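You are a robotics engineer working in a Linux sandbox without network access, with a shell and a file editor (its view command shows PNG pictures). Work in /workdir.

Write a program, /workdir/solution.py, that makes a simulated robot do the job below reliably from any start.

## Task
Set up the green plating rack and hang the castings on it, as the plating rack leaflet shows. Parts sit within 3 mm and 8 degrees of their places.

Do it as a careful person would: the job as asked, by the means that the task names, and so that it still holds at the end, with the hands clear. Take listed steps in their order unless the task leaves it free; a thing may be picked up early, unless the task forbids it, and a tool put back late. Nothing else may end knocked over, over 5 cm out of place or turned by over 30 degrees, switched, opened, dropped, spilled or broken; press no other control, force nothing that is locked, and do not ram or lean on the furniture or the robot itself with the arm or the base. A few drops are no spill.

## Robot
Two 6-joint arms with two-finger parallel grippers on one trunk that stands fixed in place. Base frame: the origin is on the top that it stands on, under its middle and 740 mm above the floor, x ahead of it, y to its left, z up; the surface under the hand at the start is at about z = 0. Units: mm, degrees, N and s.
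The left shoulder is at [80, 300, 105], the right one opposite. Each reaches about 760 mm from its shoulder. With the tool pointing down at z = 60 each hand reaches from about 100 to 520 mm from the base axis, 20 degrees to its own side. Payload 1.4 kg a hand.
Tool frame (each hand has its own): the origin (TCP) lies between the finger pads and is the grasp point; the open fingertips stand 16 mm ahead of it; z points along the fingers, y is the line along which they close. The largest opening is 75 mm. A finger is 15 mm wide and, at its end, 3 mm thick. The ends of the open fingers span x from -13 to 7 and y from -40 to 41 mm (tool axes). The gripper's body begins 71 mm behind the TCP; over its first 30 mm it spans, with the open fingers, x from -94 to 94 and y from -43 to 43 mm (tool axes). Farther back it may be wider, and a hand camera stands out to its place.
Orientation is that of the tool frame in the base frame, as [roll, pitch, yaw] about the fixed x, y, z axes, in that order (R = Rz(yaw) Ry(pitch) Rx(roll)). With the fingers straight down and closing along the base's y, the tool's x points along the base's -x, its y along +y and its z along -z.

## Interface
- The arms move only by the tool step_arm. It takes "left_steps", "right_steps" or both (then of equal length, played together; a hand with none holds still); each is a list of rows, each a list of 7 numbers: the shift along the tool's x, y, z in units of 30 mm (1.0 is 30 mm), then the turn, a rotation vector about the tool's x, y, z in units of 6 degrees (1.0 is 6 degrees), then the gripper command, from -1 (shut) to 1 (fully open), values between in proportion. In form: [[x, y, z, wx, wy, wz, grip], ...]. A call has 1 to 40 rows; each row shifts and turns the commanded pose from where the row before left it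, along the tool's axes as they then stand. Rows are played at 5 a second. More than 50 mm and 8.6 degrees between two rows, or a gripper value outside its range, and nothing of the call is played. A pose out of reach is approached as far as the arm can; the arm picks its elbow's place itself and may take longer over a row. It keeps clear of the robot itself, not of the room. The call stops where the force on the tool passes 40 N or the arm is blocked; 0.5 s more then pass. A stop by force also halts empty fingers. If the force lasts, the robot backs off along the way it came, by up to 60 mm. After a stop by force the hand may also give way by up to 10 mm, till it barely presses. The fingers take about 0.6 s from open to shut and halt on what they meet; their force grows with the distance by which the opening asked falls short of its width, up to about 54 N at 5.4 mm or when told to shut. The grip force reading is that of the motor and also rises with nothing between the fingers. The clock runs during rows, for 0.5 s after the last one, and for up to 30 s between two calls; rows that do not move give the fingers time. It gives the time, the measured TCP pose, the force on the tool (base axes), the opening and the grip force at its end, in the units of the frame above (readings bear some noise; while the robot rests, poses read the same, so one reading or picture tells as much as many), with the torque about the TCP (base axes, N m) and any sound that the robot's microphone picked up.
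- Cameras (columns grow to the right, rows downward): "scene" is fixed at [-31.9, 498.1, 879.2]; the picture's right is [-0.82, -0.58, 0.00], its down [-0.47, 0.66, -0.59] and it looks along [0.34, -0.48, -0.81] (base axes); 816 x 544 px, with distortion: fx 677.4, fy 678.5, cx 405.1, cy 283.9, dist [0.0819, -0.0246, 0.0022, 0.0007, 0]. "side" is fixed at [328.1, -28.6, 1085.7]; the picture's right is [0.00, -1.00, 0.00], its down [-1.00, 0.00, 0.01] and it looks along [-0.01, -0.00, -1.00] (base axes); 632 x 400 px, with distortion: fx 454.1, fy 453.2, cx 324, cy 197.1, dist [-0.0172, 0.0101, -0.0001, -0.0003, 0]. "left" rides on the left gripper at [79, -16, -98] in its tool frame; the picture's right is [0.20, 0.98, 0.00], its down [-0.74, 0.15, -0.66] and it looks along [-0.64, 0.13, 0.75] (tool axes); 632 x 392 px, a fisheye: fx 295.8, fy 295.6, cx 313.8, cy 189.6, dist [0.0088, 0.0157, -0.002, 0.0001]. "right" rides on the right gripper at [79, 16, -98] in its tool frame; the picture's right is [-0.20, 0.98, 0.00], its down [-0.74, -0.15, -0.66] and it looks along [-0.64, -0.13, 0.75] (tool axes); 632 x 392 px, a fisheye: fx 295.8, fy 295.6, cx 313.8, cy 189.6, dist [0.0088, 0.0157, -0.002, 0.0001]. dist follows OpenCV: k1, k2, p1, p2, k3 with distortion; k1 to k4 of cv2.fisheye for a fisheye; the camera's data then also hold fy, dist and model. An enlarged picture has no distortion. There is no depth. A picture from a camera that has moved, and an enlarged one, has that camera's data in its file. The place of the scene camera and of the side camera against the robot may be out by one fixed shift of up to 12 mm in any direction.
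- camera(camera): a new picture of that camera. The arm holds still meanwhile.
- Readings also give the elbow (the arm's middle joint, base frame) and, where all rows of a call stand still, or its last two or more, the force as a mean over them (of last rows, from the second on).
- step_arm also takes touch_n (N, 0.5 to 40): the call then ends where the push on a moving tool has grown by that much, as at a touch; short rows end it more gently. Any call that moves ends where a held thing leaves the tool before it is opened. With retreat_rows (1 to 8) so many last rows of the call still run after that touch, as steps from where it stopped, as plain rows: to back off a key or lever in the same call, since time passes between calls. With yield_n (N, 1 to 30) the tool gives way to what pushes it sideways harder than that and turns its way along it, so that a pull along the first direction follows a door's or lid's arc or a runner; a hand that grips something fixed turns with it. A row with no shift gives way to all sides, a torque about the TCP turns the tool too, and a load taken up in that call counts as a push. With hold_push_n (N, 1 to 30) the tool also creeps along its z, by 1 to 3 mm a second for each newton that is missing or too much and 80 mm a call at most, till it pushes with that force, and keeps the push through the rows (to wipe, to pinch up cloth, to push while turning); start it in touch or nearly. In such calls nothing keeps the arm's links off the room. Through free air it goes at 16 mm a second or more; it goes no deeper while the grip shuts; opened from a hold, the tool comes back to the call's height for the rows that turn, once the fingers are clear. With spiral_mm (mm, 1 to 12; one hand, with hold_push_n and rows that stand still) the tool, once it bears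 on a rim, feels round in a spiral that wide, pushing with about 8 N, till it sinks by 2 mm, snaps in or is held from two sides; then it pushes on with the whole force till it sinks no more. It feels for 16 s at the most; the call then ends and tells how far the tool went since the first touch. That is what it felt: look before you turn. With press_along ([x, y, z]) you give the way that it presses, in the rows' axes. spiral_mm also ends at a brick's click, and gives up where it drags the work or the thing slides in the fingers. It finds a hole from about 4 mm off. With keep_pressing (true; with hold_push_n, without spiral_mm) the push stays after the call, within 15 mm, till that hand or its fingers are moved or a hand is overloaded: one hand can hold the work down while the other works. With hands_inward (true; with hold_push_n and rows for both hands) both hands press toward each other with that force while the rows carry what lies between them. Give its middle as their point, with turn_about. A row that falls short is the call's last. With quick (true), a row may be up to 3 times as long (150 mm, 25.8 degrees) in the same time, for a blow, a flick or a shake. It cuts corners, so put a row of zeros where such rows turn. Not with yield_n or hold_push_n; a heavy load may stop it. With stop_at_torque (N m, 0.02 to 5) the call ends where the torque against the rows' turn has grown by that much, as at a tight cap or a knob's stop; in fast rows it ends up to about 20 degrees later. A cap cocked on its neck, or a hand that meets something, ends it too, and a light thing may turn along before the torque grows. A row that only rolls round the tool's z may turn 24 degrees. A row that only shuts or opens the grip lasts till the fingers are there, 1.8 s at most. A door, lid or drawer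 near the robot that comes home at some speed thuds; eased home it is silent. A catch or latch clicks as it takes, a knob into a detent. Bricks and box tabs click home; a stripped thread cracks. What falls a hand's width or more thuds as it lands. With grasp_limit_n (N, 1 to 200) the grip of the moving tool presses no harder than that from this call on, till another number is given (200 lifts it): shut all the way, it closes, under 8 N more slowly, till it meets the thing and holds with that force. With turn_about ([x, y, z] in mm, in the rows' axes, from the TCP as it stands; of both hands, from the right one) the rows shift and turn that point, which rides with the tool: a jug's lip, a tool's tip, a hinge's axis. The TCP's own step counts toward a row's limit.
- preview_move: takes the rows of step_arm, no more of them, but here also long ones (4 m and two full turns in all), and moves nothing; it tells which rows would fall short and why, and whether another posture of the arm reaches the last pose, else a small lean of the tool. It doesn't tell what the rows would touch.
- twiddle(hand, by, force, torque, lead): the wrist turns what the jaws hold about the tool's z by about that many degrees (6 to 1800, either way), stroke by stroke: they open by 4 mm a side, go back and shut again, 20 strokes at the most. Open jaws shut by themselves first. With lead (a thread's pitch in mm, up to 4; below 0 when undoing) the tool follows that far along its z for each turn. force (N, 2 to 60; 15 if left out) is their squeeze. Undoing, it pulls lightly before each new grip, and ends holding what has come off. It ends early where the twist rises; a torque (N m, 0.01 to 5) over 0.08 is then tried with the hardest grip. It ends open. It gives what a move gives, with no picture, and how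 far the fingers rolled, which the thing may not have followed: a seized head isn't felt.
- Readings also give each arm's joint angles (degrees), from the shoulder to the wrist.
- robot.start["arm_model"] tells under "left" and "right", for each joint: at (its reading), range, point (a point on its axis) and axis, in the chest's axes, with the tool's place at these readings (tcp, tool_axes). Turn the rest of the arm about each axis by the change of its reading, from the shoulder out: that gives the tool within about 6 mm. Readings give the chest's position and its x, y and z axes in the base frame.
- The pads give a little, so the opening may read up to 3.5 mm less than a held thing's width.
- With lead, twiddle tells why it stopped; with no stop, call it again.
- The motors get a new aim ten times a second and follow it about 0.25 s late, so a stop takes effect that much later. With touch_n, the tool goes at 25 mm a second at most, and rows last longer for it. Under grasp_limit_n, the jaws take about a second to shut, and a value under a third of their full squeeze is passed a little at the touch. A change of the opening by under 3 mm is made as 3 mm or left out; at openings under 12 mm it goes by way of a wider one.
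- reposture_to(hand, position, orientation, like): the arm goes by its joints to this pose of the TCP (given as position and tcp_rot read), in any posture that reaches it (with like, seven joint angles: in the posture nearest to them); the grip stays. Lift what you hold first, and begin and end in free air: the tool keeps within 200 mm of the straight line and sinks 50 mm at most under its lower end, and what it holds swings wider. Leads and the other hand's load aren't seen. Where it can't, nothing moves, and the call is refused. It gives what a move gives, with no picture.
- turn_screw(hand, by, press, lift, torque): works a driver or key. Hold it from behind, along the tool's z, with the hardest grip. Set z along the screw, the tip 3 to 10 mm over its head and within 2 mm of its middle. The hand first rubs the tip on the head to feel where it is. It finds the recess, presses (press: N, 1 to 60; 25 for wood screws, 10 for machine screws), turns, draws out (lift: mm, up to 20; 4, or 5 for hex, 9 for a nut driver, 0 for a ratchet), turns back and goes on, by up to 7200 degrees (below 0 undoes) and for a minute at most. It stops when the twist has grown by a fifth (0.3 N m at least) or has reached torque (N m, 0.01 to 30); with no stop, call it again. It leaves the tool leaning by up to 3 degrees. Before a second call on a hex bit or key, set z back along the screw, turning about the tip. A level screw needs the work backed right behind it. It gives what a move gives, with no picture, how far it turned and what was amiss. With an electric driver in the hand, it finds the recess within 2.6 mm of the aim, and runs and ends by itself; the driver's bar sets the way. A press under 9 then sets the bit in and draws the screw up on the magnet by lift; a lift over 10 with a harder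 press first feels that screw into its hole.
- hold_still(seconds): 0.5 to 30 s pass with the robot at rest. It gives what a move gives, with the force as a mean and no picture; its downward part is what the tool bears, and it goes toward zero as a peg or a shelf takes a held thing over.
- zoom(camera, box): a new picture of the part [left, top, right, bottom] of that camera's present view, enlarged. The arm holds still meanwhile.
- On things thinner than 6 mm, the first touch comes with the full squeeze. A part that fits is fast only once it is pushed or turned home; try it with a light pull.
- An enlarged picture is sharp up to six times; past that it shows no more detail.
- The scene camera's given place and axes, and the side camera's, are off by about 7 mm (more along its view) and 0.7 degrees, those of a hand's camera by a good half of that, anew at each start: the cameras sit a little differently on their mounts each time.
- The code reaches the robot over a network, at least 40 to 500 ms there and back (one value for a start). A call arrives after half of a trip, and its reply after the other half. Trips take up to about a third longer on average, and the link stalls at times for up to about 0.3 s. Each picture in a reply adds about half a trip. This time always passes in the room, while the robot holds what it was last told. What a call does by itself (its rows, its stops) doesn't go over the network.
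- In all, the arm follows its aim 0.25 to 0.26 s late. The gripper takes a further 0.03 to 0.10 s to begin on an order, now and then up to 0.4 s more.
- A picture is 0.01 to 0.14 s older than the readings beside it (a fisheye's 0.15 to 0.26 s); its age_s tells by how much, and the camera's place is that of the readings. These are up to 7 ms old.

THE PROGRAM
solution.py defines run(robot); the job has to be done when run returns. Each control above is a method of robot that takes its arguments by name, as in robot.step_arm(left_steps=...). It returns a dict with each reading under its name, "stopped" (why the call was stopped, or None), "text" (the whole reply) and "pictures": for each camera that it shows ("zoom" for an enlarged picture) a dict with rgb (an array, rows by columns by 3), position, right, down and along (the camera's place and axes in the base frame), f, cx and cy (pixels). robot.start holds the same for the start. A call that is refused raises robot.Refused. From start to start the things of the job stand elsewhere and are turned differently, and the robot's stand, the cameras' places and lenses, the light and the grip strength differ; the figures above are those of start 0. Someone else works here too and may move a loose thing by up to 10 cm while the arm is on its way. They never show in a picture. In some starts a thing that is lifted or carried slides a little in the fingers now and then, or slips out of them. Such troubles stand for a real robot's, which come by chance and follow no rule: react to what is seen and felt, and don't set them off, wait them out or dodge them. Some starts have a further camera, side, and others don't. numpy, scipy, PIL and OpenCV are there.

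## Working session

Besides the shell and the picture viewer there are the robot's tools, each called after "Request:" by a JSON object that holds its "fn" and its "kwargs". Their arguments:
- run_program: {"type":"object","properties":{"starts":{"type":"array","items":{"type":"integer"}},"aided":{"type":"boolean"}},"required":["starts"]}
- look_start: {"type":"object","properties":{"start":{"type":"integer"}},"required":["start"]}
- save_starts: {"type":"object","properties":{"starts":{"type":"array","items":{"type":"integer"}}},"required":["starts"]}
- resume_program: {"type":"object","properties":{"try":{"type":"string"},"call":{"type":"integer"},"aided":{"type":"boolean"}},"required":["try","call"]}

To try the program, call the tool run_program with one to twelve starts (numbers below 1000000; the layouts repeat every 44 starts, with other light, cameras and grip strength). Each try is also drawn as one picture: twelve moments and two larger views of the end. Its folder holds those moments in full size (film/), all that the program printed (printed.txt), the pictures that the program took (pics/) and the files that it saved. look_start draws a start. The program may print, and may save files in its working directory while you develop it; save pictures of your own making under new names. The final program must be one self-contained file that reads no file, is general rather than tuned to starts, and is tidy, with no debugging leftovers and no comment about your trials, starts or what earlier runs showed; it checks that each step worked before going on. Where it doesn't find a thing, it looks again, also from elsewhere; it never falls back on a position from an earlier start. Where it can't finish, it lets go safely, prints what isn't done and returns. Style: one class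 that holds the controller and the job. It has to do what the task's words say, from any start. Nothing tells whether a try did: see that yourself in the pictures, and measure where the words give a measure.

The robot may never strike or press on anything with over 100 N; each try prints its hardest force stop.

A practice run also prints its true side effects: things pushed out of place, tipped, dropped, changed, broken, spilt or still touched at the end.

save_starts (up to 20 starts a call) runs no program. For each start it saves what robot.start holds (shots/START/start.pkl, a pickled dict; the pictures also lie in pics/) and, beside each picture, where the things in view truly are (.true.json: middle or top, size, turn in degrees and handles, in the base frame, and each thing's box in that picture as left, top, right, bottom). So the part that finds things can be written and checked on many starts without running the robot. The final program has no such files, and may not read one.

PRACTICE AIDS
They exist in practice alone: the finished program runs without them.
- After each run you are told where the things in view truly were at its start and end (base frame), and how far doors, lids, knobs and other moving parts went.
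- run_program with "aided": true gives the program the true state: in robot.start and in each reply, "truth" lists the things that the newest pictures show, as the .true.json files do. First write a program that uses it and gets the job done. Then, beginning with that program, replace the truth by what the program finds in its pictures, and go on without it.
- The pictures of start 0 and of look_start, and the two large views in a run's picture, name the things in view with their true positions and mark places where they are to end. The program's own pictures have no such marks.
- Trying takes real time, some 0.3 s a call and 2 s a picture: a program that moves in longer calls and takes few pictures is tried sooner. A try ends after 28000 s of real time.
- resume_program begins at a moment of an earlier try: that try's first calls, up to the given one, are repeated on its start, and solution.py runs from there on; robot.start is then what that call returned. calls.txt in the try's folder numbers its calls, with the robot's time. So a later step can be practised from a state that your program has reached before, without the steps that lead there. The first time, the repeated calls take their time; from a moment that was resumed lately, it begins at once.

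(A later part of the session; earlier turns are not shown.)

```bash
cd /workdir && cat g2.py && cat t12.py && cat mk.sh && sed -n 1,200p src/p3.py
```

```text
import glob,pickle,sys,numpy as np,types,time
src=''.join(open(f'src/p{i}.py').read() for i in range(6));exec(src)
np.set_printoptions(suppress=True,linewidth=200,precision=1)
d=pickle.load(open('runs/075_start27/dbg.pkl','rb'))
j=PlatingRackJob.__new__(PlatingRackJob);vars(j).update(d['st'])
for a in j.arms: a.held=None;a.trim=np.eye(4);a.bumps=[]
if __name__=='__main__':
  print(j.rack.pose[:3,3],heading(j.rack.pose))
  for x,y,f in [(400,130,-70),(400,150,-90),(400,150,-110),(390,200,-100),(390,200,-130),(380,240,-110),(390,150,-140),(380,200,110)]:
    j.rack.pose=frame(x,y,rz=f+180);j.things=[j.rack];o=[];t=time.time()
    for n,s in enumerate(j.seats):
        if n>2:
            o.append('/'.join(str(min([round(r.cost+g.cost) for g in GRASPS[s.kind] if (r:=j.best_seating(a,s,g))],default='-')) for a in j.arms))
        j.things.append(Bag(kind=s.kind,pose=j.rack.pose@s.pose,seat=s))
    print(x,y,f,' '.join(o),round(time.time()-t),flush=True)
NOSIDE=False;MAXBAD=12
def main(j):
    for n in j.fixed: j.overview(n)
    for a in j.arms: j.attempt(j.raise_arm,a)
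    j.get_ready()
    j.complete(j.seats[:3])
#!/bin/bash
# mk.sh [test file] : dev build;  mk.sh final : clean build
cd /workdir
if [ "$1" = final ]; then cat src/p*.py > solution.py; else cat src/p*.py src/over.txt src/dbg.txt ${1:-t.py} > solution.py; fi
python3 -m py_compile solution.py && wc -l solution.py

# ---------------------------------------------------------------- the job's parts, seats and grasps

def seats():
    """The leaflet's steps in order: each part's kind, its pose in the rack's frame and the bar that it needs first.

    A large hoop beside a pocket is let go off the middle of its prong, which leaves room for the outer finger.
    """
    def seat(kind, pose, base=None):
        outer = (kind == 'large hoop') * np.fix(pose[1, 3] / PRONGS[-1])
        aim = pose @ frame(0, -4 * outer, 1.2 * abs(outer))
        return Bag(kind=kind, pose=pose, aim=aim, base=base, thing=None, attempts=0)

    bars = []
    for x, top in POCKETS:
        bars.append(seat('bar', frame(x, 0, top - POCKET_DEPTH + 9), *bars[-1:]))
    castings = [seat(kind, bar.pose @ frame(-13.5, y, -7 - np.sqrt((radius - WALL) ** 2 - 2.5 ** 2)), bar)
                for (kind, radius), bar in zip(RADIUS.items(), bars[::-1])
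                for y in np.take(PRONGS, [3, 0, 2, 1] if kind == 'large hoop' else [3, 2, 1, 0])]
    return bars + castings + [seat('hook', frame(POST_X, y, POST_TOP + 6.9)) for y in (POST_Y, -POST_Y)]


def resting(kind):
    """The ways in which a part lies on a level top, the usual one first."""
    if kind in RADIUS:
        return [frame(z=RADIUS[kind]), frame(z=3.5, ry=90)]
    if kind == 'hook':
        return [frame(z=6.5, rx=96), frame(z=6.5, rx=-96)]
    return [frame(z=9), frame(z=3, ry=90), frame(z=9.3, ry=-150)]


def propped(pose):
    """The poses that a part may have instead of this one if it lies on the edge of something."""
    return [frame(*pose[:3, 3] + 3 * UP, 28 * np.cos(way), 28 * np.sin(way)) @ frame(*-pose[:3, 3]) @ pose
            for way in np.arange(8) * np.pi / 4]


def toppled_casting(view, kind, pose, hidden, rival):
    """The fit for a casting that lies where it seemed to stand, or the reverse; None unless it beats that score."""
    (upright, flat), shape = resting(kind), SHAPES[kind]
    around = [frame(*pose[:2, 3], rz=yaw) @ frame(x=RADIUS[kind] - 2) for yaw in range(0, 360, 15)]
    guesses = [spot @ upright for spot in around] if abs(pose[2, 0]) > .7 else [spot @ flat for spot in around[::3]]
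    found = best_fit(view, shape, guesses, [6, 6, 2.5, 1, 1, 8], hidden)
    is_clear = found.score > max(.8, rival) and found.count > .6 * outline_length(view, shape, found.pose)
    return found if is_clear else None


def grasp(at, tilt, pad_x, pad_z, width, cost, askew=np.eye(4)):
    """A tool pose in a part's frame: down on to `at`, tilted toward its x, with that spot of the pads on it.

    Fingers that come `askew` turn the part square with them as they close; `righting` is that turn in the tool's frame.
    """
    tool = frame(ry=180 - tilt) @ frame(-pad_x, 0, -pad_z)
    return Bag(pose=at @ askew @ tool, width=width, cost=cost, righting=inv(tool) @ askew @ tool)


def righted(way):
    return Bag(pose=way.pose @ inv(way.righting), width=way.width)


def released_at(kind, pose, way):
    """Where to let go of a part so that it comes to lie at `pose`, if need be by toppling over."""
    if kind == 'hook' and abs(way.pose[1, 1]) > .9:
        return frame(z=2.5) @ pose @ frame(rz=50 * np.sign(pose[2, 1]))
    if kind == 'bar' and way.width > 10 and way.pose[0, 2] < 0 and pose[2, 2] > .9:
        return pose @ frame(-25, 0, -9, ry=-55) @ frame(25, 0, 9)
    if kind != 'bar' or way.width > 10 or abs(pose[2, 0]) < .9:
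        return pose
    side = np.sign(way.pose[2, 2])
    return pose @ frame(3, 0, 9 * side, ry=55 * side) @ frame(-3, 0, -9 * side)


def grasps(kind):
    if kind in RADIUS:
        deep = {'ring': (.5, 11), 'medium hoop': (1, 12), 'large hoop': (0, 11.8)}[kind]
        ways = [(tilt, *deep) for tilt in (45, 39, 32, 54, 20, 5, -15)]
        ways += [(62, -2.3, 13.7), (70, -1.5, 14.2), (80, -.5, 14), (90, 1, 13.7)]
        return [grasp(np.eye(4), *way, 2 * RADIUS[kind], abs(way[0] - 43) / 10) for way in ways]
    if kind == 'bar':
        ways = [(60, 14), (60, 24), (60, 2), (55, -12), (45, 14), (45, 25), (45, 34), (30, 34), (35, 40), (25, 45),
                (15, 49)]
        from_above = [grasp(frame(0, end * along, max(1.5, tilt / 2 - 20), rz=-90 * end), tilt, 1, 12, 6,
                            abs(tilt - 14) / 15 + (60 - along) / 15) for along, tilt in ways for end in (1, -1)]
        return from_above + [grasp(frame(0, end * along, ry=-90) @ frame(rz=-90 * end), tilt, 1, 14, 18,
                                   abs(tilt - 10) / 15 + 3 - along / 20)
                             for along in (56, 4) for tilt in (-12, 0, 15, 30) for end in (1, -1)]
    return [grasp(frame(rx=90 * face) @ frame(rz=90 * face * end), tilt, 1 + 1.5 * end, 13, 11.8, abs(tilt + 20) / 15)
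            for tilt in (-20, -10, 0, 15) for face in (1, -1) for end in (1, -1)]


def shifting_grasps(kind):
    """Further grasps, which serve only to move a part out of a narrow place."""
    if kind in RADIUS:
        return ([grasp(frame(z=RADIUS[kind] - 2, rz=90), tilt, 1, 12.5, 7, 2) for tilt in (0, 30, -25)]
                + [grasp(frame(z=RADIUS[kind] - 4, rz=90), 0, 0, 11.5, 7, 16 + abs(lean) / 5,
                         frame(rz=turn) @ frame(rx=lean))
                   for turn in (0, -30, 30) for lean in (0, -18, 18) if turn or lean]
                + [grasp(np.eye(4), -32, .5, 11, 2 * RADIUS[kind], 3)])
    if kind == 'bar':
        by_pose = {(0, 0): [(0, 0), (0, -20), (30, 0), (30, -20), (55, -10), (95, -10), (-85, 25), (-105, 14),
                            (-105, 40)],
                   (180, 0): [(-4, 0), (-4, 25), (-56, 10), (48, 0)],
                   (180, 28): [(-4, 5), (48, 5), (-56, 25), (98, 5), (98, -20), (-100, 20)]}
        by_faces = [grasp(frame(ry=over) @ frame(0, -end * along, 1.5, rz=-90 * end), tilt, 1, 12, 6,
                          1 + abs(along) / 20 + lean / 14, frame(rx=lean * end))
                    for (over, lean), ways in by_pose.items() for along, tilt in ways for end in (1, -1)]
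        return by_faces + [grasp(frame(0, end * along, ry=-90) @ frame(rz=-90 * end), tilt, 1, 14, 18, abs(along) / 12)
                           for along, tilt in ((-52, -12), (-52, 25), (-100, 10), (100, 35)) for end in (1, -1)]
    spots = [(frame(), 11.8, 0)] + [(spot, 5.6, lean) for lean in (0, -25, 25) for spot in (
        frame(z=-18), frame(z=20), frame(3.8, 0, 35.2, ry=45), frame(13, 0, 39, ry=90), frame(26, 0, 22))]
    ways = [(spot @ frame(rz=lean) @ frame(rx=90 * face) @ frame(rz=90), width, lean)
            for spot, width, lean in spots for face in (1, -1)]
    ways += [(frame(26, 0, 21, rz=lean) @ frame(ry=90), 5.6, lean) for lean in (0, -20, 20)]
    return [grasp(at @ frame(rz=turn), tilt, 1 + tilt / 15, 14, width,
                  1 + abs(tilt) / 30 + 3 * (width < 6) + abs(lean) / 12)
            for at, width, lean in ways for tilt in (0, -30, 35) for turn in (0, 180)]


def bar_grasp(roll, lean, pad_z, along, end, aside, tilt):
    """A grasp from any side of a bar, by its corners if that is not square with it.

    `level` is the like tool pose for setting the bar down, and `by_faces` describes the grasp once the bar has rolled.
    """
    at, square = (frame(0, end * along, ry=side) @ frame(rz=-90 * end) for side in (roll, 90 * round(roll / 90)))
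    cost = abs(along) / 30 + abs(tilt - 10) / 20 + abs(aside) / 4 + abs(lean) / 7 + 3 * (roll % 90 != 0)
    way = grasp(at, tilt, 1, pad_z, abs(at[:3, 1]) @ [6, 0, 18], cost, frame(y=aside, rx=lean))
    return Bag(**vars(way), level=grasp(square, np.clip(tilt, -10, 15), 1, 14, way.width, cost).pose,
               by_faces=(180 * round(roll / 180), 0, pad_z, along, end, 0, tilt))


@functools.lru_cache
def salvage_grasps():
    """The grasps for a bar that has fallen into the rack."""
    sides = [(roll, lean, 12.5) for roll in (0, 180) for lean in (0, -22, 22)]
    sides += [(90, 0, 13), (-90, 0, 13.7), (-90, -12, 14.5), (-90, 12, 14.5)]
    sides += [(roll, 0, 9.5) for roll in (50, 130, -130, -50)]
    spots = list(itertools.product((0, 52, -52, 102, -102), (1, -1), (0, -4, 4), range(-75, 91, 15)))
    return [bar_grasp(*side, *spot) for side in sides for spot in spots]


def dragged(rack, post, direction):
    """The rack's poses during one stroke that drags it by a post; it swings round that by its friction on the table."""
    poses, step = [rack], apply(frame(rz=direction), [16, 0, 0])
    for _ in range(4):
        pivot = apply(poses[-1], post)
        lever = pivot - poses[-1][:3, 3]
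        turn = np.degrees(np.cross(lever, step)[2] / (lever @ lever + PLATE @ PLATE / 2))
        poses.append(frame(*pivot + step, rz=turn) @ frame(*-pivot) @ poses[-1])
    return np.array(poses)


def averted(rack, side):
    """By how many degrees the rack's front is turned away from the shoulder on this side."""
    x, y, _ = apply(inv(rack), np.multiply(JOINTS[0][0], [1, side, 0]))
    return abs(np.degrees(np.arctan2(y, -x)))


def likenesses(kind):
    """The turns that leave a part as it is."""
    if kind not in RADIUS:
        return np.eye(4)[None]
    return np.array([frame(rz=flip) @ frame(rx=roll) for flip in (0, 180) for roll in range(0, 360, 9)])


PARTS = ['bar', *RADIUS, 'hook']
GRASPS = {kind: grasps(kind) for kind in PARTS}
TURNING_GRASPS = [grasp(frame(z=2, rz=way), tilt, 1.5, 12, 11.8, abs(tilt - 45) / 15)
                  for tilt in (45, 35, 60) for way in (0, 90, -90, 180)]
POST_GRASPS = {(POST_X, y, 0): [grasp(frame(POST_X, y, 50, rz=way), tilt, -2, 5, 7.5, abs(tilt - 55) / 15)
                                for tilt in (55, 42, 68) for way in range(0, 360, 15)] for y in (POST_Y, -POST_Y)}
SHIFTING_GRASPS = {kind: GRASPS[kind] + shifting_grasps(kind) for kind in PARTS}
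LIKENESSES = {kind: likenesses(kind) for kind in PARTS}
TRAY_SLOTS = [(kind, frame(x, y, 5 + RADIUS[kind])) for kind, y in (('medium hoop', -3.8), ('large hoop', 52.2))
              for x in (-60, -20, 20, 60)]

SPARE_OPENING = {False: 14., True: 10.}  # on the table and at the rack
BACK_OFF = 28.
POST_OPENING = 32.
STRAIGHT_IN = (36, 15, 0)  # how far back along its fingers a hand pauses on its way to a bar on the rack
ATTEMPTS = 12
FAILED_MEASURES = (ArithmeticError, IndexError, ValueError, cv2.error)  # from a picture with nothing to measure
TIGHT = 20.  # the cost of a reach that leaves no margin
THREADING = {'ring': 9.5, 'medium hoop': 11., 'large hoop': 11.}  # how high a casting is held to pass the prong's lip
RUBBING = [(2.5, 0), (0, 2.5), (-2.5, 0), (0, -2.5), (2.4, 2.4), (-2.4, 2.4), (-2.4, -2.4), (2.4, -2.4), (0, 0)]
SEAT_PLAY = {'bar': [2., 1., .5], 'hook': [3., 3., 6.], **dict.fromkeys(RADIUS, [1., 1., 6.])}  # likely turns
PARKED = np.array([0., -25, 110, 80, 0, 0])
MAST = np.array([[np.interp(z, [90, 570, 760], [0, -168, -120]), 0, z, 48 if z < 60 else 32]
                 for z in range(0, 760, 30)])
FEET = np.array([[60, side * y, z, 50] for side in (1, -1) for y, z in ((235, 30), (365, 30), (300, 60), (300, 130))])
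# An arm's errors: joint offsets, sag and play, then the tool's pose and the foot's place.
ARM_SIGMAS = np.r_[[2.] * 6, [.15] * 6, [.12] * 6, [1.5] * 3, [.4] * 3, [3.] * 3]
ARM_GUESS = np.r_[[0.] * 12, [-.14, -.04, -.04, -.12, -.14, -.18], [0.] * 9]
# A joint's lag: its friction, the friction's growth with load, its sag under the arm's weight and under a bar's;
# then the drift of the command.
LAG_GUESS = np.r_[.38, .17, .45, .54, .63, .58, 0, .12, .07, .28, .33, 0, 0, -.026, -.028, -.04, -.06, 0,
                  0, .03, .047, .35, .48, .45, 0, 0, 0]
LAG_SIGMAS = np.r_[[.13] * 6, 0, .02, .03, .08, .1, 0, [.03] * 6, 0, .012, .015, .1, .1, .1, [.3] * 3]
WEIGHT = {'bar': 1., 'hook': .17, **dict.fromkeys(RADIUS, .05)}
LEAST_STEP = np.array([.12, .35, .25, .15, .15, .15])  # friction lets no joint move by less
REACH = np.array([7., 7, 6, 4, 4, 2.5])  # mm for a degree of each joint
```

```bash
cd /workdir && sed -n 200,595p src/p3.py
```

```text
REACH = np.array([7., 7, 6, 4, 4, 2.5])  # mm for a degree of each joint
# Ways out of a narrow place: a shift in the base's axes, and one back along the fingers.
ESCAPES = [(0, 0, 45, 0), (0, 0, 100, 0), (0, 0, 0, 50), (0, 0, 0, 110), (-70, 0, 30, 0), (0, 70, 5, 0), (0, -70, 5, 0)]
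HOME_GROUND = CORNERS[::2, :2] * [400, 385] + [140, 0]  # what the arms cover at the start
MAP_LOW, MAP_HIGH, MAP_CELL = np.array([-40, -800]), np.array([800, 800]), 4
MAP_CELLS = np.mgrid[MAP_LOW[0]:MAP_HIGH[0]:MAP_CELL, MAP_LOW[1]:MAP_HIGH[1]:MAP_CELL, 0:1][..., 0].transpose(1, 2, 0)


def map_cells(points):
    cells = np.clip((points[:, :2] - MAP_LOW) / MAP_CELL + .5, 0, np.subtract(MAP_CELLS.shape[:2], 1))
    return tuple(cells.astype(int).T)


def cheapest(options):
    return min(options, key=lambda option: option.cost, default=None)


class Setback(Exception):
    """A step did not work out; the job looks again and goes on."""


class PlatingRackJob:
    """Controls both arms, and fills the rack's seats in the leaflet's order."""

    def __init__(self, robot):
        self.robot = robot
        self.lenses = dict(robot.start['pictures'])
        self.fixed = {name: self.given_pose(lens) for name, lens in self.lenses.items() if name in ('scene', 'side')}
        size = len(ARM_GUESS)
        self.arms = [self.new_arm('left', 1, slice(0, size)), self.new_arm('right', -1, slice(size, 2 * size))]
        self.read(robot.start)
        self.errors = np.r_[ARM_GUESS, ARM_GUESS, 0, 0, 0]  # those of both arms, then the rack's x, y and heading
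        self.errors_cov = np.diag(np.square(np.r_[ARM_SIGMAS, ARM_SIGMAS, 15, 15, 2]))
        self.seats = seats()
        self.rack = Bag(kind='frame', pose=np.eye(4), seat=None)
        self.things = []
        self.tries = []
        self.empty_places = []
        self.set_aside = []
        self.busy = None
        self.bar_lost = False
        self.fallen = None  # a bar that has fallen into the rack
        self.in_doubt = True
        self.searched_all = False
        self.overviews = []
        self.backdrops = {}
        self.clutter_depth = np.full((MAP_HIGH - MAP_LOW) // MAP_CELL, -200., np.float32)
        self.clutter_tall = np.zeros(self.clutter_depth.shape, bool)
        self.open_table = np.zeros(self.clutter_depth.shape, bool)
        self.plain = np.zeros(self.clutter_depth.shape, bool)
        self.walls = ConvexHull(HOME_GROUND).equations
        self.arm_room = 30.
        self.daring = 0.  # how much of its margins a hand may use up to get at a part in a narrow place

    @staticmethod
    def given_pose(lens):
        pose = frame(*lens['position'])
        pose[:3, :3] = Rotation.from_matrix(np.array([lens['right'], lens['down'], lens['along']]).T).as_matrix()
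        return pose

    def new_arm(self, name, side, part):
        start = self.robot.start
        tool = frame(*start[name + '_position'])
        tool[:3, :3] = Rotation.from_euler('xyz', start[name + '_tcp_rot'], degrees=True).as_matrix()
        q = angles_for(side, tool)
        return Bag(name=name, side=side, part=part, q=q, aim=q.copy(), play=np.zeros(6), grip=75., opening=75.,
                   mount=inv(tool) @ self.given_pose(self.lenses[name]), mount_cov=spread([2.2, 2.2, 4.5, .2, .2, .3]),
                   trim=np.eye(4), lag=LAG_GUESS, lag_cov=np.diag(np.square(LAG_SIGMAS)), told=None,
                   held=None, hold=None, first_hold=None, width=0., in_step=False, way_out=[], came_by=[],
                   body_room=12., bumps=[])

    # ------------------------------------------------------------ moving an arm

    def read(self, reply):
        for arm in self.arms:
            arm.told = [float(angle) for angle in reply[arm.name + '_joint angles']]
            q = (np.delete(arm.told, 2) - [0, 0, 0, 0, 90, 0]) * [-arm.side, 1, 1, 1, -arm.side, -arm.side]
            frames = chain(arm.side, q)
            rows = jacobian(frames, frames[-1, :3, 3])[:3]
            q += rows.T @ np.linalg.solve(rows @ rows.T + np.eye(3), reply[arm.name + '_position'] - frames[-1, :3, 3])
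            arm.play = np.clip(arm.play + np.where(abs(q - arm.q) > .08, q - arm.q, 0) / .18, -1, 1)
            arm.q, arm.opening = q, reply[arm.name + '_gripper_width']

    def tool_pose(self, arm, q=None, errors=None):
        """Where the tool truly is, now or at the joint readings q."""
        q, play = (arm.q, arm.play) if q is None else (q, 0)
        own = (self.errors if errors is None else errors)[arm.part]
        true = q + own[:6] + own[6:12] * gravity(chain(arm.side, q)) + own[12:18] * play
        return frame(*own[24:]) @ chain(arm.side, true)[-1] @ frame(*own[18:24]) @ arm.trim

    def solve(self, arm, pose):
        """The joint readings at which the tool truly has this pose."""
        q = ideal = angles_for(arm.side, pose)
        for _ in range(3):
            if leeway(q) > -10:
                q = q + ideal - angles_for(arm.side, self.tool_pose(arm, q))
        return q

    @staticmethod
    def lag_terms(arm, q, way):
        """What each joint's lag depends on, and the covariance of what that leaves open."""
        frames = chain(arm.side, q)
        load, drift = gravity(frames), np.linalg.pinv(jacobian(frames, frames[-1, :3, 3]))[:, :3]
        burden = np.zeros(6)
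        if arm.held:
            burden = WEIGHT[arm.held.kind] * jacobian(frames, (frames[-1] @ arm.hold)[:3, 3])[2]
        return (np.hstack([np.diag(way), np.diag(way * abs(load)), np.diag(load), np.diag(burden), drift]),
                .5 ** 2 * drift @ drift.T + np.diag(np.square([.04, .08, .08, .14, .13, .14])))

    def lag(self, arm, q, way):
        """How far each joint comes to rest behind its command."""
        return self.lag_terms(arm, q, way)[0] @ arm.lag

    def learn_lag(self, arm, way):
        arm.lag_cov[-3:, -3:] += .15 ** 2 * np.eye(3)
        terms, noise = self.lag_terms(arm, arm.q, way)
        moved = way != 0
        terms, surprise = terms[moved], (arm.aim - arm.q - terms @ arm.lag)[moved]
        weight = inv(terms @ arm.lag_cov @ terms.T + noise[moved][:, moved])
        gain = arm.lag_cov @ terms.T @ weight
        arm.lag = arm.lag + gain @ surprise / max(1, np.sqrt(surprise @ weight @ surprise / 15))
        arm.lag_cov -= gain @ terms @ arm.lag_cov

    def play_rows(self, arm, aims, **options):
        poses = [chain(arm.side, q)[-1] for q in [arm.aim] + aims]
        rows = [[*map(float, twist(inv(a) @ b) / [30, 30, 30, 6, 6, 6]), arm.grip / 37.5 - 1]
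                for a, b in zip(poses, poses[1:])]
        for first in range(0, len(rows), 40):
            reply = self.robot.step_arm(**{arm.name + '_steps': rows[first:first + 40]}, **options)
            self.read(reply)
            arm.aim = aims[first:first + 40][-1]
            halted = reply['stopped'] or 'short' in reply['text']
            if halted and 'left the tool' not in reply['text'] or 'leant' in reply['text']:
                arm.bumps.append(arm.q)
            if halted:
                self.take_as_aim(arm, arm.q)
                self.busy = None
                if 'other arm' in reply['text']:
                    self.arm_room = min(self.arm_room + 8, 54)
                if "robot's body" in reply['text']:
                    arm.body_room = min(arm.body_room + 6, 30)
                raise Setback(f"the {arm.name} arm stopped: {reply['stopped'] or 'a row fell short'}")

    def drive(self, arm, path, pace=30., free=True):
        """Moves smoothly through these joint readings, by up to `pace` mm a row, aiming ahead by the joints' lag."""
        self.get_in_step(arm)
        aims, lengths, q, play, slack = [arm.aim], [0.], arm.q, arm.play, self.errors[arm.part][12:18]
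        for target in path:
            change = target - q - slack * play
            way = np.sign(change) * (abs(change) > .6 * LEAST_STEP)
            before, q, play = q, np.where(way, target - slack * way, q), np.where(way, way, play)
            taut = before + self.lag(arm, before, .7 * way)
            aims.append(np.where(way * (aims[-1] - taut) > 0, aims[-1], taut))
            aim, least = q + self.lag(arm, q, way), aims[-1] + np.clip(q - before, -.4, .4) * .7
            aims.append(np.clip(np.where(way * (least - aim) > 0, least, aim), LOWEST, HIGHEST))
        for a, b in zip(aims, aims[1:]):
            poses = [chain(arm.side, q)[-1] for q in np.linspace(a, b, 7)]
            steps = np.array([twist(inv(c) @ d) for c, d in zip(poses, poses[1:])]) * [1, 1, 1, 5, 5, 5]
            lengths.append(lengths[-1] + 6 * norm(steps.reshape(-1, 3), axis=1).max() + 1e-6)
        times = np.linspace(0, 1, 4 + int(1.5 * lengths[-1] / pace))[1:]
        along = lengths[-1] * np.r_[times ** 2 * (3 - 2 * times), 1]
        self.play_rows(arm, list(np.array([np.interp(along, lengths, column) for column in np.transpose(aims)]).T))
        self.learn_lag(arm, free * way * (way * (arm.q - before) > .25))

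    def glide(self, arm, poses, pace=8., free=True):
        """Moves the tool through these poses in straight lines."""
        here, path = self.tool_pose(arm), []
        for pose in poses:
            change = twist(inv(here) @ pose)
            shares = np.linspace(0, 1, 2 + int(max(norm(change[:3]) / 30, norm(change[3:]) / 6)))[1:]
            path += [self.solve(arm, here @ frame(*share * change)) for share in shares]
            here = pose
        if leeway(np.array(path)).min() < -1:
            raise Setback(f'out of reach of the {arm.name} arm')
        self.drive(arm, path, pace, free)

    def settle(self, arm, target, about, tolerance, free=True):
        """Nudges the fewest joints until the tool is at `target`, within a tolerance given in the frame `about`."""
        rider, tolerance, misses = inv(target) @ about, np.array(tolerance, float), [np.inf] * 3
        for _ in range(6 if free else 3):
            here = self.tool_pose(arm) @ rider
            miss = twist(inv(here) @ about) / tolerance
            misses.append(norm(miss))
            if abs(miss).max() < 1 or misses[-1] > .9 * misses[-4 if free else -3]:
                return
            rows = np.kron(np.eye(2), here[:3, :3].T) @ jacobian(chain(arm.side, arm.q), here[:3, 3])
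            rows /= tolerance[:, None]
            choices, noise = [(miss @ miss, np.zeros(6))], self.lag_terms(arm, arm.q, np.zeros(6))[1]
            for used in list(itertools.product((False, True), repeat=6))[1:]:
                step = np.linalg.lstsq(rows * used, miss, rcond=None)[0] * used
                step = np.sign(step) * np.maximum(abs(step), LEAST_STEP)
                scatter = np.sum(rows * used @ noise * rows * used)
                choices.append((np.sum((miss - rows @ step) ** 2) + .6 * scatter, step))
            step = min(choices, key=lambda choice: choice[0])[1]
            if not step.any():
                return
            self.drive(arm, [arm.q + self.errors[arm.part][12:18] * arm.play + step], 5., free)

    def ease(self, arm):
        """Takes the pressure off whatever the hand bears against."""
        self.drive(arm, [arm.q + self.errors[arm.part][12:18] * arm.play], 3., free=False)

    def set_grip(self, arm, opening):
        self.get_in_step(arm)
        arm.grip = float(np.clip(opening, 0, 75))
        self.play_rows(arm, [arm.aim] * 3)

    @staticmethod
    def take_as_aim(arm, q, doubt=6.):
        """Notes that the arm's command is at these joint readings, to within `doubt` mm."""
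        arm.aim, arm.in_step, arm.lag = q, doubt == 0, np.r_[arm.lag[:-3], 0, 0, 0]
        arm.lag_cov[-3:], arm.lag_cov[:, -3:] = 0, 0
        arm.lag_cov[-3:, -3:] = doubt ** 2 * np.eye(3)

    def get_in_step(self, arm, afresh=False):
        """Gives the arm a command that is known exactly, since rows only count from the last one and drift."""
        if arm.in_step and not afresh:
            return
        aim = np.clip(arm.q, LOWEST + .5, HIGHEST - .5)
        pose = chain(arm.side, aim)[-1]
        turned = Rotation.from_matrix(pose[:3, :3]).as_euler('xyz', degrees=True)
        with contextlib.suppress(self.robot.Refused):  # it is in a narrow place, and asks again at its next move
            self.read(self.robot.reposture_to(hand=arm.name, position=pose[:3, 3].tolist(),
                                              orientation=turned.tolist(), like=arm.told))
            self.take_as_aim(arm, aim, 0.)

    # ------------------------------------------------------------ keeping clear

    def body_balls(self, arm, q, tool, opening, first_link=10):
        hand = hand_balls(arm.side, round(opening))
        return np.vstack([np.c_[apply(tool, hand[:, :3]), hand[:, 3]], link_balls(chain(arm.side, q))[first_link:]])

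    def other(self, arm):
        return self.arms[arm.side > 0]

    def robot_balls(self, arms):
        """Balls that cover the mast and, with the room that the robot keeps around them, these arms as they stand."""
        balls = np.vstack([np.zeros((0, 4))]
                          + [self.body_balls(arm, arm.q, self.tool_pose(arm), 75, 0) for arm in arms])
        balls[balls[:, 3] < 1, 3] = 20
        return np.vstack([MAST, balls[balls[:, 3] > 6] + [0, 0, 0, self.arm_room]])

    def body_gap(self, arm, q):
        """The distance from the open hand to its upper arm, to the feet of arms and mast, and to former stops."""
        frames = chain(arm.side, q)
        hand, own = self.body_balls(arm, q, frames[-1], 75, -5), np.vstack([link_balls(frames)[:10], MAST[:4], FEET])
        return min([(cdist(hand[:, :3], own[:, :3]) - hand[:, 3:] - own[:, 3]).min()]
                   + [norm((q - bump) * REACH) / 2 - 10 for bump in arm.bumps])

    def clutter_gap(self, balls, cautious):
        """The distance to things that are not the job's.  They are taken to slope, or to be sheer if `cautious`."""
        depth, tall = self.clutter_depth[map_cells(balls)], self.clutter_tall[map_cells(balls)]
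        above = np.where(tall, balls[:, 2] - 330 if cautious else (balls[:, 2] - 12 - 1.45 * depth) / 1.76, np.inf)
        return (np.maximum(-depth, np.minimum(above, balls[:, 2] - 22)) - balls[:, 3]).min()

    def gaps(self, balls, others, ignored=(), enough=10., cautious=False):
        """The distances from these balls to the balls `others`, the table, the walls, the clutter and each thing."""
        sides = (-balls[:, :2] @ self.walls[:, :2].T - self.walls[:, 2]).min(1, initial=1e3) - .6 * balls[:, 3]
        low, high = (balls[:, :3] - balls[:, 3:]).min(0), (balls[:, :3] + balls[:, 3:]).max(0)
        others = others[box_distance(others[:, :3] - (low + high) / 2, (high - low) / 2) < others[:, 3] + enough]
        gaps = [(cdist(balls[:, :3], others[:, :3]) - balls[:, 3:] - others[:, 3]).min(initial=enough),
                (balls[:, 2] - balls[:, 3]).min(), (sides - balls[:, 3]).min(),
                *(self.clutter_gap(balls, sheer) for sheer in range(1 + cautious))]
        for thing in self.things:
            shape = SHAPES[thing.kind]
            middle, size = apply(thing.pose, shape.middle), abs(thing.pose[:3, :3]) @ shape.half + 25
            near = (middle + size > low).all() and (middle - size < high).all() and all(thing is not x for x in ignored)
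            gaps.append(gap_to(shape, thing.pose, balls, enough) if near else enough)
        return np.minimum(enough, gaps)

    def gap(self, *arguments, **options):
        return self.gaps(*arguments, **options).min()

    def gaps_at(self, arm, q, others, cautious):
        """The same for an arm and its load at the joint readings q, and its hand's distance to the robot's body."""
        tool = self.tool_pose(arm, q)
        balls = self.body_balls(arm, q, tool, max(arm.grip, arm.opening))
        if arm.held:
            load = SHAPES[arm.held.kind].balls
            balls = np.vstack([balls, np.c_[apply(tool @ arm.hold, load[:, :3]), load[:, 3]]])
        return np.r_[self.gaps(balls, others, [arm.held], 16., cautious),
                     min(16., self.body_gap(arm, q) + 10 - arm.body_room)]

    def route(self, arm, goal, margin, cautious=False):
        """Joint readings that lead to the goal clear of everything, or None."""
        idle = self.other(arm)
        if self.gaps_at(arm, goal, self.body_balls(idle, idle.q, self.tool_pose(idle), idle.opening, 0), False)[0] < 4:
            return None
        others = self.robot_balls([idle])
        ends = [arm.q, goal]
        end_gaps = [self.gaps_at(arm, q, others, cautious) for q in ends]
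        rng = np.random.default_rng(len(self.tries))
        nodes = ends + [q + [0, -lift, fold, 0, 0, 0] for q in ends for lift in (7, 15, 28) for fold in (-10, 0, 18)]
        nodes += [q + [swing, -lift, 0, 0, 0, 0] for q in ends for swing, lift in itertools.product((-6, 6), (3, 20))]
        nodes += [np.r_[q[0], PARKED[1:4] + [0, -raised, 0], q[4:] * roll] for q in ends for raised in (0, 25)
                  for roll in (0, 1)]
        nodes += [arm.q + (goal - arm.q) * share + rng.normal([0, -15, -5, 0, 0, 0], [12, 14, 18, 15, 12, 15])
                  for share in np.linspace(0, 1, 40)]
        nodes += [self.solve(arm, frame(*shift) @ self.tool_pose(arm, q) @ frame(z=-out))
                  for q in ends for *shift, out in ESCAPES]
        nodes += arm.came_by

        def has_room(q):
            needed = np.min([gaps - 2 + norm((q - end) * REACH) / 8 for gaps, end in zip(end_gaps, ends)], 0)
            needed = np.minimum(needed, margin if cautious else np.minimum(2 + needed / 4, margin))
            return (self.gaps_at(arm, q, others, cautious) >= needed).all()

        spare = min(3, leeway(np.array(ends)).min() - .1)
        nodes = np.array(ends + [q for q in nodes[2:] if leeway(q) > spare and q[1] > PARKED[1] - 8 and has_room(q)])
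        lengths = cdist(nodes * REACH, nodes * REACH) + 25
        cleared = set()

        def is_clear(a, b):
            leg = np.linspace(nodes[a], nodes[b], 2 + int(lengths[a, b] / min(18, 7 + margin)))
            if all(map(has_room, rng.permutation(leg[1:-1]))):
                cleared.add((a, b))
            else:
                lengths[a, b] = lengths[b, a] = np.inf
            return (a, b) in cleared

        for _ in range(1200):
            following, path = dijkstra(lengths, indices=1, return_predecessors=True)[1], [0]
            if following[0] < 0:
                break
            while path[-1] != 1:
                path.append(following[path[-1]])
            if all(leg in cleared or is_clear(*leg) for leg in zip(path, path[1:])):
                return list(nodes[path[1:]])
        return None

    def travel(self, arm, goal, grip=None, insist=True):
        """Goes to these joint readings by a clear way; if it insists, the other arm has to swing out of that."""
        if leeway(goal) < 0:
            raise Setback(f'out of reach of the {arm.name} arm')
        arm.grip = arm.grip if grip is None else float(grip)
        path = self.route(arm, goal, 13, True) or self.route(arm, goal, 9)
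        if not path and insist:
            room = self.room_for(arm, self.tool_pose(arm, goal))
            self.attempt(self.park, self.other(arm), -50 * arm.side, room, False)
            path = self.route(arm, goal, 9) or self.route(arm, goal, 1)
        if not path:
            raise Setback(f'no clear way for the {arm.name} arm')
        arm.came_by = [arm.q] + path
        for _ in range(8):  # rows go astray over a long way while the command is not known
            self.get_in_step(arm)
            if not arm.in_step and path:
                share = 40 / max(40, norm((path[0] - arm.q) * REACH))
                self.drive(arm, [arm.q + share * (path[0] - arm.q)], 15., free=False)
                path = path[int(share):]
        self.drive(arm, path or [goal], 24. if arm.held else 36.)

    @staticmethod
    def idle_swing(arm, rack):
        toward = rack[:2, 3] - np.multiply(JOINTS[0][0][:2], [1, arm.side])
        return np.degrees(np.arctan2(toward[1], toward[0])) + 42 * arm.side

    def stand_by(self, arm, postures, others=None, insist=True):
        """Brings an arm to the first of these postures for which there is room."""
        others = self.robot_balls([self.other(arm)]) if others is None else others
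        goal = max(postures, key=lambda q: self.gaps_at(arm, q, others, True).min())
        if abs(goal - arm.q).max() > 4:
            self.travel(arm, goal, insist=insist)

    def park(self, arm, swing=None, others=None, insist=True):
        """Folds an arm up, facing as near to `swing` as there is room; by default away from the rack."""
        swing = self.idle_swing(arm, self.rack.pose) if swing is None else swing
        self.stand_by(arm, [PARKED + [swing + turn, 0, -raised, 0, 0, 0] for turn in sorted(range(-60, 61, 15), key=abs)
                            for raised in (0, 25)], others, insist)

    def uncover(self, place):
        """Parks the arms where they hide from the fixed cameras the fewest seats of a rack at that place."""
        rays = np.vstack([np.linspace(camera[:3, 3], apply(place, seat.pose[:3, 3]), 40)
                          for camera in self.fixed.values() for seat in self.seats])
        postures = [PARKED + [swing, 30 * lean, -40 * lean, 0, 0, 0] for swing in range(-105, 106, 15)
                    for lean in range(3)]

        def cost(arm, q):
            balls = self.body_balls(arm, q, self.tool_pose(arm, q), 0, 0)
            hidden = (cdist(rays, balls[:, :3]) < balls[:, 3] + 20).reshape(len(rays) // 40, -1).any(1)
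            return hidden.sum() + abs(q[0] - self.idle_swing(arm, place)) / 40 + q[1] / 15

        for arm in self.arms:
            self.attempt(self.stand_by, arm, sorted(postures, key=functools.partial(cost, arm)))

    def room_for(self, arm, tool):
        """The balls that the other arm has to keep clear of when this one goes to that pose."""
        return np.vstack([self.robot_balls([arm]),
                          self.body_balls(arm, self.solve(arm, tool), tool, 75) + [0, 0, 0, self.arm_room + 18]])

    def make_way(self, arm, tool):
        """Parks the other arm unless it is idle and well clear of where this one is going."""
        idle, others = self.other(arm), self.room_for(arm, tool)
        if self.busy is not arm or self.gaps_at(idle, idle.q, others, False).min() < 15:
            self.park(idle, others=others)
        self.busy = arm
```

```bash
cd /workdir && sed -n 718,949p src/p5.py
```

```text
    # ------------------------------------------------------------ a bar that has fallen into the rack

    def room_at(self, arm, tool, opening, load=np.zeros((0, 4)), enough=3.):
        """The gaps around a hand at this pose, and around the balls of the fallen bar if they are its load."""
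        q = angles_for(arm.side, tool) - self.errors[arm.part][:6]
        if leeway(q) < 3 or self.body_gap(arm, q) < 0:
            return np.full(1, -99.)
        balls = np.vstack([self.body_balls(arm, q, tool, opening), np.c_[apply(tool, load[:, :3]), load[:, 3]]])
        return self.gaps(balls, MAST, [self.fallen] if len(load) else [], enough)

    def escape(self, arm, margin=10.):
        """Tool poses that bring the held bar out of the frame by a margin; None if a random search finds none."""
        start, hold, width, balls = self.tool_pose(arm), arm.hold, arm.width, SHAPES['bar'].balls
        load = np.c_[apply(hold, balls[:, :3]), balls[:, 3]]
        first_gaps = np.minimum(self.room_at(arm, start, width, load) - 1, 0)

        def has_room(tool):
            needed = first_gaps + margin * norm(apply(tool - start, load[:, :3]), axis=1).mean() / 30
            return (self.room_at(arm, tool, width, load, margin) >= np.minimum(needed, margin)).all()

        rng, nodes = np.random.default_rng(len(self.tries)), [Bag(way=[start], cost=99.)]
        for _ in range(300):
            node = cheapest(nodes)
            node.cost += .3
            pivot = node.way[-1] @ hold @ frame(y=rng.uniform(-115, 115))
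            motion = rng.normal(0, [25, 50, 25, 15, 25, 15]) * (rng.random(6) < .6)
            goal = frame(z=rng.uniform(-10, 40)) @ pivot @ frame(*motion) @ inv(pivot) @ node.way[-1]
            way = node.way + list(itertools.takewhile(has_room, between(node.way[-1], goal, 4)))[-1:]
            depths = depths_in_rack(inv(self.rack.pose) @ way[-1] @ hold) + 15
            if depths.max() < 0:
                for k in range(len(way) - 2, 0, -1):
                    if all(map(has_room, between(way[k - 1], way[k + 1], 4))):
                        del way[k]
                steps = [pose for leg in zip(way, way[1:]) for pose in between(*leg, 18)]
                return Bag(way=inv(self.rack.pose) @ steps, cost=len(steps) / 4 + 25 / margin)
            if len(way) > len(node.way):
                nodes.append(Bag(way=way, cost=np.maximum(depths, 0).mean() + 1.5 * len(way)))
        return self.escape(arm, margin - 3.5) if margin > 4 else None

    def salvage_by(self, arm, grasp, tool):
        """The way out for the fallen bar when taken so, if the arm also finds ways there and back."""
        def imagined(pose, opening, **load):
            return Bag(**{**vars(arm), 'q': self.solve(arm, pose), 'play': 0, 'grip': 0, 'opening': opening, **load})

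        load = dict(held=self.fallen, hold=inv(righted(grasp).pose), width=grasp.width)
        out = (self.route(imagined(tool @ frame(z=-STRAIGHT_IN[0]), grasp.width + SPARE_OPENING[True]), arm.q, 9)
               and self.escape(imagined(tool, grasp.width, **load)))
        return out and self.route(imagined(self.rack.pose @ out.way[-1], grasp.width, **load), arm.q, 9) and out

    def best_salvage(self):
        """The best arm, grasp and way out for the fallen bar."""
        pose, holds, options = self.fallen.pose, [], []
        for arm, grasp in itertools.product(self.arms, salvage_grasps()):
            room = min(self.room_at(arm, pose @ grasp.pose @ frame(z=-back), grasp.width + SPARE_OPENING[True]).min()
                       for back in STRAIGHT_IN)
            if room > -2.5:
                holds.append(Bag(arm=arm, grasp=grasp, tool=pose @ grasp.pose, likeness=0.,
                                 cost=grasp.cost + self.tries_with(arm, grasp, pose) + (3 - room) ** 2 / 3))
        for _ in range(min(12, len(holds))):
            hold = min(holds, key=lambda option: option.cost + option.likeness)
            if out := self.salvage_by(hold.arm, hold.grasp, hold.tool):
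                options.append(Bag(**{**vars(hold), 'way': out.way, 'cost': hold.cost + out.cost}))
            if len(options) == 4:
                break
            for other in holds:
                other.likeness += 10 * (other.arm is hold.arm) / (1 + norm(twist(inv(hold.tool) @ other.tool)) / 15)
        return cheapest(options)

    def draw_out(self, arm, way):
        """Follows a way, given in the rack's frame, step by step.  If the held bar catches, it is put back."""
        passed, arm.way_out = [self.tool_pose(arm)], []
        for pose in self.rack.pose @ way:
            self.glide(arm, [pose], 6., free=False)
            if norm((self.tool_pose(arm) - pose)[:3, 3]) > 10 and self.holds_well(arm):
                self.glide(arm, passed[::-1], 6., free=False)
                self.let_go(arm)
                raise Setback('the fallen bar catches on the rack')
            passed.append(pose)
        self.sight_held(arm)

    def take_fallen(self, arm, grasp, plan):
        """Closes a hand on the fallen bar, and draws it out of the frame."""
        self.tries.append(Bag(kind='bar', arm=arm, grasp=grasp, at=self.fallen.pose[:3, 3]))
        self.set_grip(arm, grasp.width + SPARE_OPENING[True])
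        try:
            self.pick(arm, self.fallen, grasp, plan)
        except Setback:  # it may have rolled from its corners on to its faces
            grasp = bar_grasp(*grasp.by_faces)
            if not (arm.held and abs(arm.opening - grasp.width) < 2):
                raise
            arm.hold, arm.width = inv(grasp.pose), grasp.width
            plan = self.escape(arm) or plan
        arm.first_hold = inv(grasp.level)
        self.draw_out(arm, plan.way)
        for _ in range(3):  # it may have turned in the fingers and so be partly inside still
            if depths_in_rack(inv(self.rack.pose) @ self.fallen.pose).max() > 0 and (out := self.escape(arm)):
                self.draw_out(arm, out.way)

    def salvage(self):
        """Sets the fallen bar on the table, or else the highest of the seated bars that may shut it in."""
        if plan := self.best_salvage():
            arm = plan.arm
            self.take_fallen(arm, plan.grasp, plan)
        elif bars := [seat for seat in self.seats[:2] if seat.thing and not self.bears_castings(seat)]:
            arm = self.take_hold(bars[-1])
            self.lift(arm)
        else:
            self.fallen, self.bar_lost = None, False
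            return
        self.set_down(arm, self.free_places(arm.held))

    # ------------------------------------------------------------ the job

    def is_done(self, seat, limits=(2.2, 5.5)):
        return bool(seat.thing) and (np.array(self.seat_miss(seat)) < limits).all()

    def bears_castings(self, seat):
        return any(other.thing and other.base is seat for other in self.seats if other.kind in RADIUS)

    def needs_work(self, seat):
        blocked = seat.base and not seat.base.thing or self.bears_castings(seat)
        return not self.is_done(seat) and not blocked and seat.attempts < ATTEMPTS

    def fetch(self, seat):
        """Takes up a part for a seat, or moves one to where it can be taken up the right way."""
        if self.bar_lost and seat.kind == 'bar':
            self.survey()
            if self.fallen:
                self.salvage()
                return
        elif self.in_doubt and seat.attempts > 1 and self.missing(seat.kind):
            self.review()
        if seat.thing:  # a lost part has ended in the seat
            return
        self.daring = 2 * min(3, seat.attempts // 3)
        plan = not self.in_doubt and self.plan(seat)
        if not plan:
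            self.survey()
            while not (plan := self.plan(seat)) and self.daring < 6:
                self.daring += 2
        if not plan:
            seat.attempts += 3
            self.bar_lost = seat.kind == 'bar'
            self.review()
            raise Setback(f'no {seat.kind} can be taken')
        self.tries.append(Bag(kind=seat.kind, arm=plan.arm, grasp=plan.grasp, at=plan.thing.pose[:3, 3]))
        self.pick(plan.arm, plan.thing, plan.grasp)
        if plan.arm.held:
            self.lift(plan.arm)
            if plan.via is not None:
                self.set_down(plan.arm, [plan.via])

    def work_on(self, seat):
        if any(arm.held for arm in self.arms):
            raise Setback('a hand is not free')
        if seat.thing:
            {'bar': self.take_out, 'hook': self.turn_hook}.get(seat.kind, self.shift_casting)(seat)
        else:
            self.fetch(seat)
        for arm in self.arms:
            if arm.held:
                self.seat_part(arm, seat)
                self.inspect(arm, seat)

    def free_hand(self, arm):
        """Brings a hand clear and empty."""
        if arm.held and arm.held.seat:
            self.let_go(arm)
        if arm.held and not self.holds_well(arm):
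            self.forget(arm.held)
            arm.held = None
            self.set_grip(arm, arm.width + SPARE_OPENING[True])
        self.back_out(arm)
        if arm.held:
            self.set_down(arm, self.free_places(arm.held))

    def unload(self, arm):
        """Lets go of a part that cannot be carried to a free place, as low as there is room to go."""
        others, tool = self.robot_balls([self.other(arm)]), self.tool_pose(arm)
        path = list(itertools.takewhile(lambda q: leeway(q) > 0 and self.gaps_at(arm, q, others, False).min() > 0,
                                        (self.solve(arm, frame(z=-down) @ tool) for down in range(5, 400, 5))))
        if path:
            self.drive(arm, path, 10., free=False)
        self.let_go(arm)

    def attempt(self, step, *arguments, tries=1):
        """Runs a step, again after a setback if there are tries left, and tells whether it came through."""
        for _ in range(tries):
            try:
                step(*arguments)
                return True
            except (Setback, self.robot.Refused, *FAILED_MEASURES) as setback:
                print(setback)
        return False

    def complete(self, seats):
        """Works on these seats, and checks them, till none needs any more."""
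        while any(self.needs_work(seat) for seat in seats):
            for seat in seats:
                while self.needs_work(seat):
                    seat.attempts += 1
                    if not self.attempt(self.work_on, seat):
                        self.recover()
                        if seat.thing:
                            break
            self.attempt(self.review, tries=2)

    def recover(self):
        self.in_doubt = True
        for arm in self.arms:
            if not self.attempt(self.free_hand, arm, tries=4) and arm.held:
                self.attempt(self.unload, arm)

    def run(self):
        for name in self.fixed:
            self.attempt(self.overview, name)
        for arm in self.arms:
            self.attempt(self.raise_arm, arm)
        if self.attempt(self.get_ready, tries=3):
            for step in range(len(PARTS)):
                self.complete([seat for seat in self.seats if seat.kind in PARTS[:step + 1]])
                if PARTS[step] == 'bar':  # they are off the table now, and nothing hangs on them yet
                    self.attempt(self.turn_rack, tries=2)
            self.uncover(self.rack.pose)
        for seat in self.seats:
            if not self.is_done(seat, (3, 8)):
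                fault = 'not quite in its place' if seat.thing else 'missing from the rack'
                print(f'not done: a {seat.kind} is {fault}')


def run(robot):
    PlatingRackJob(robot).run()
```

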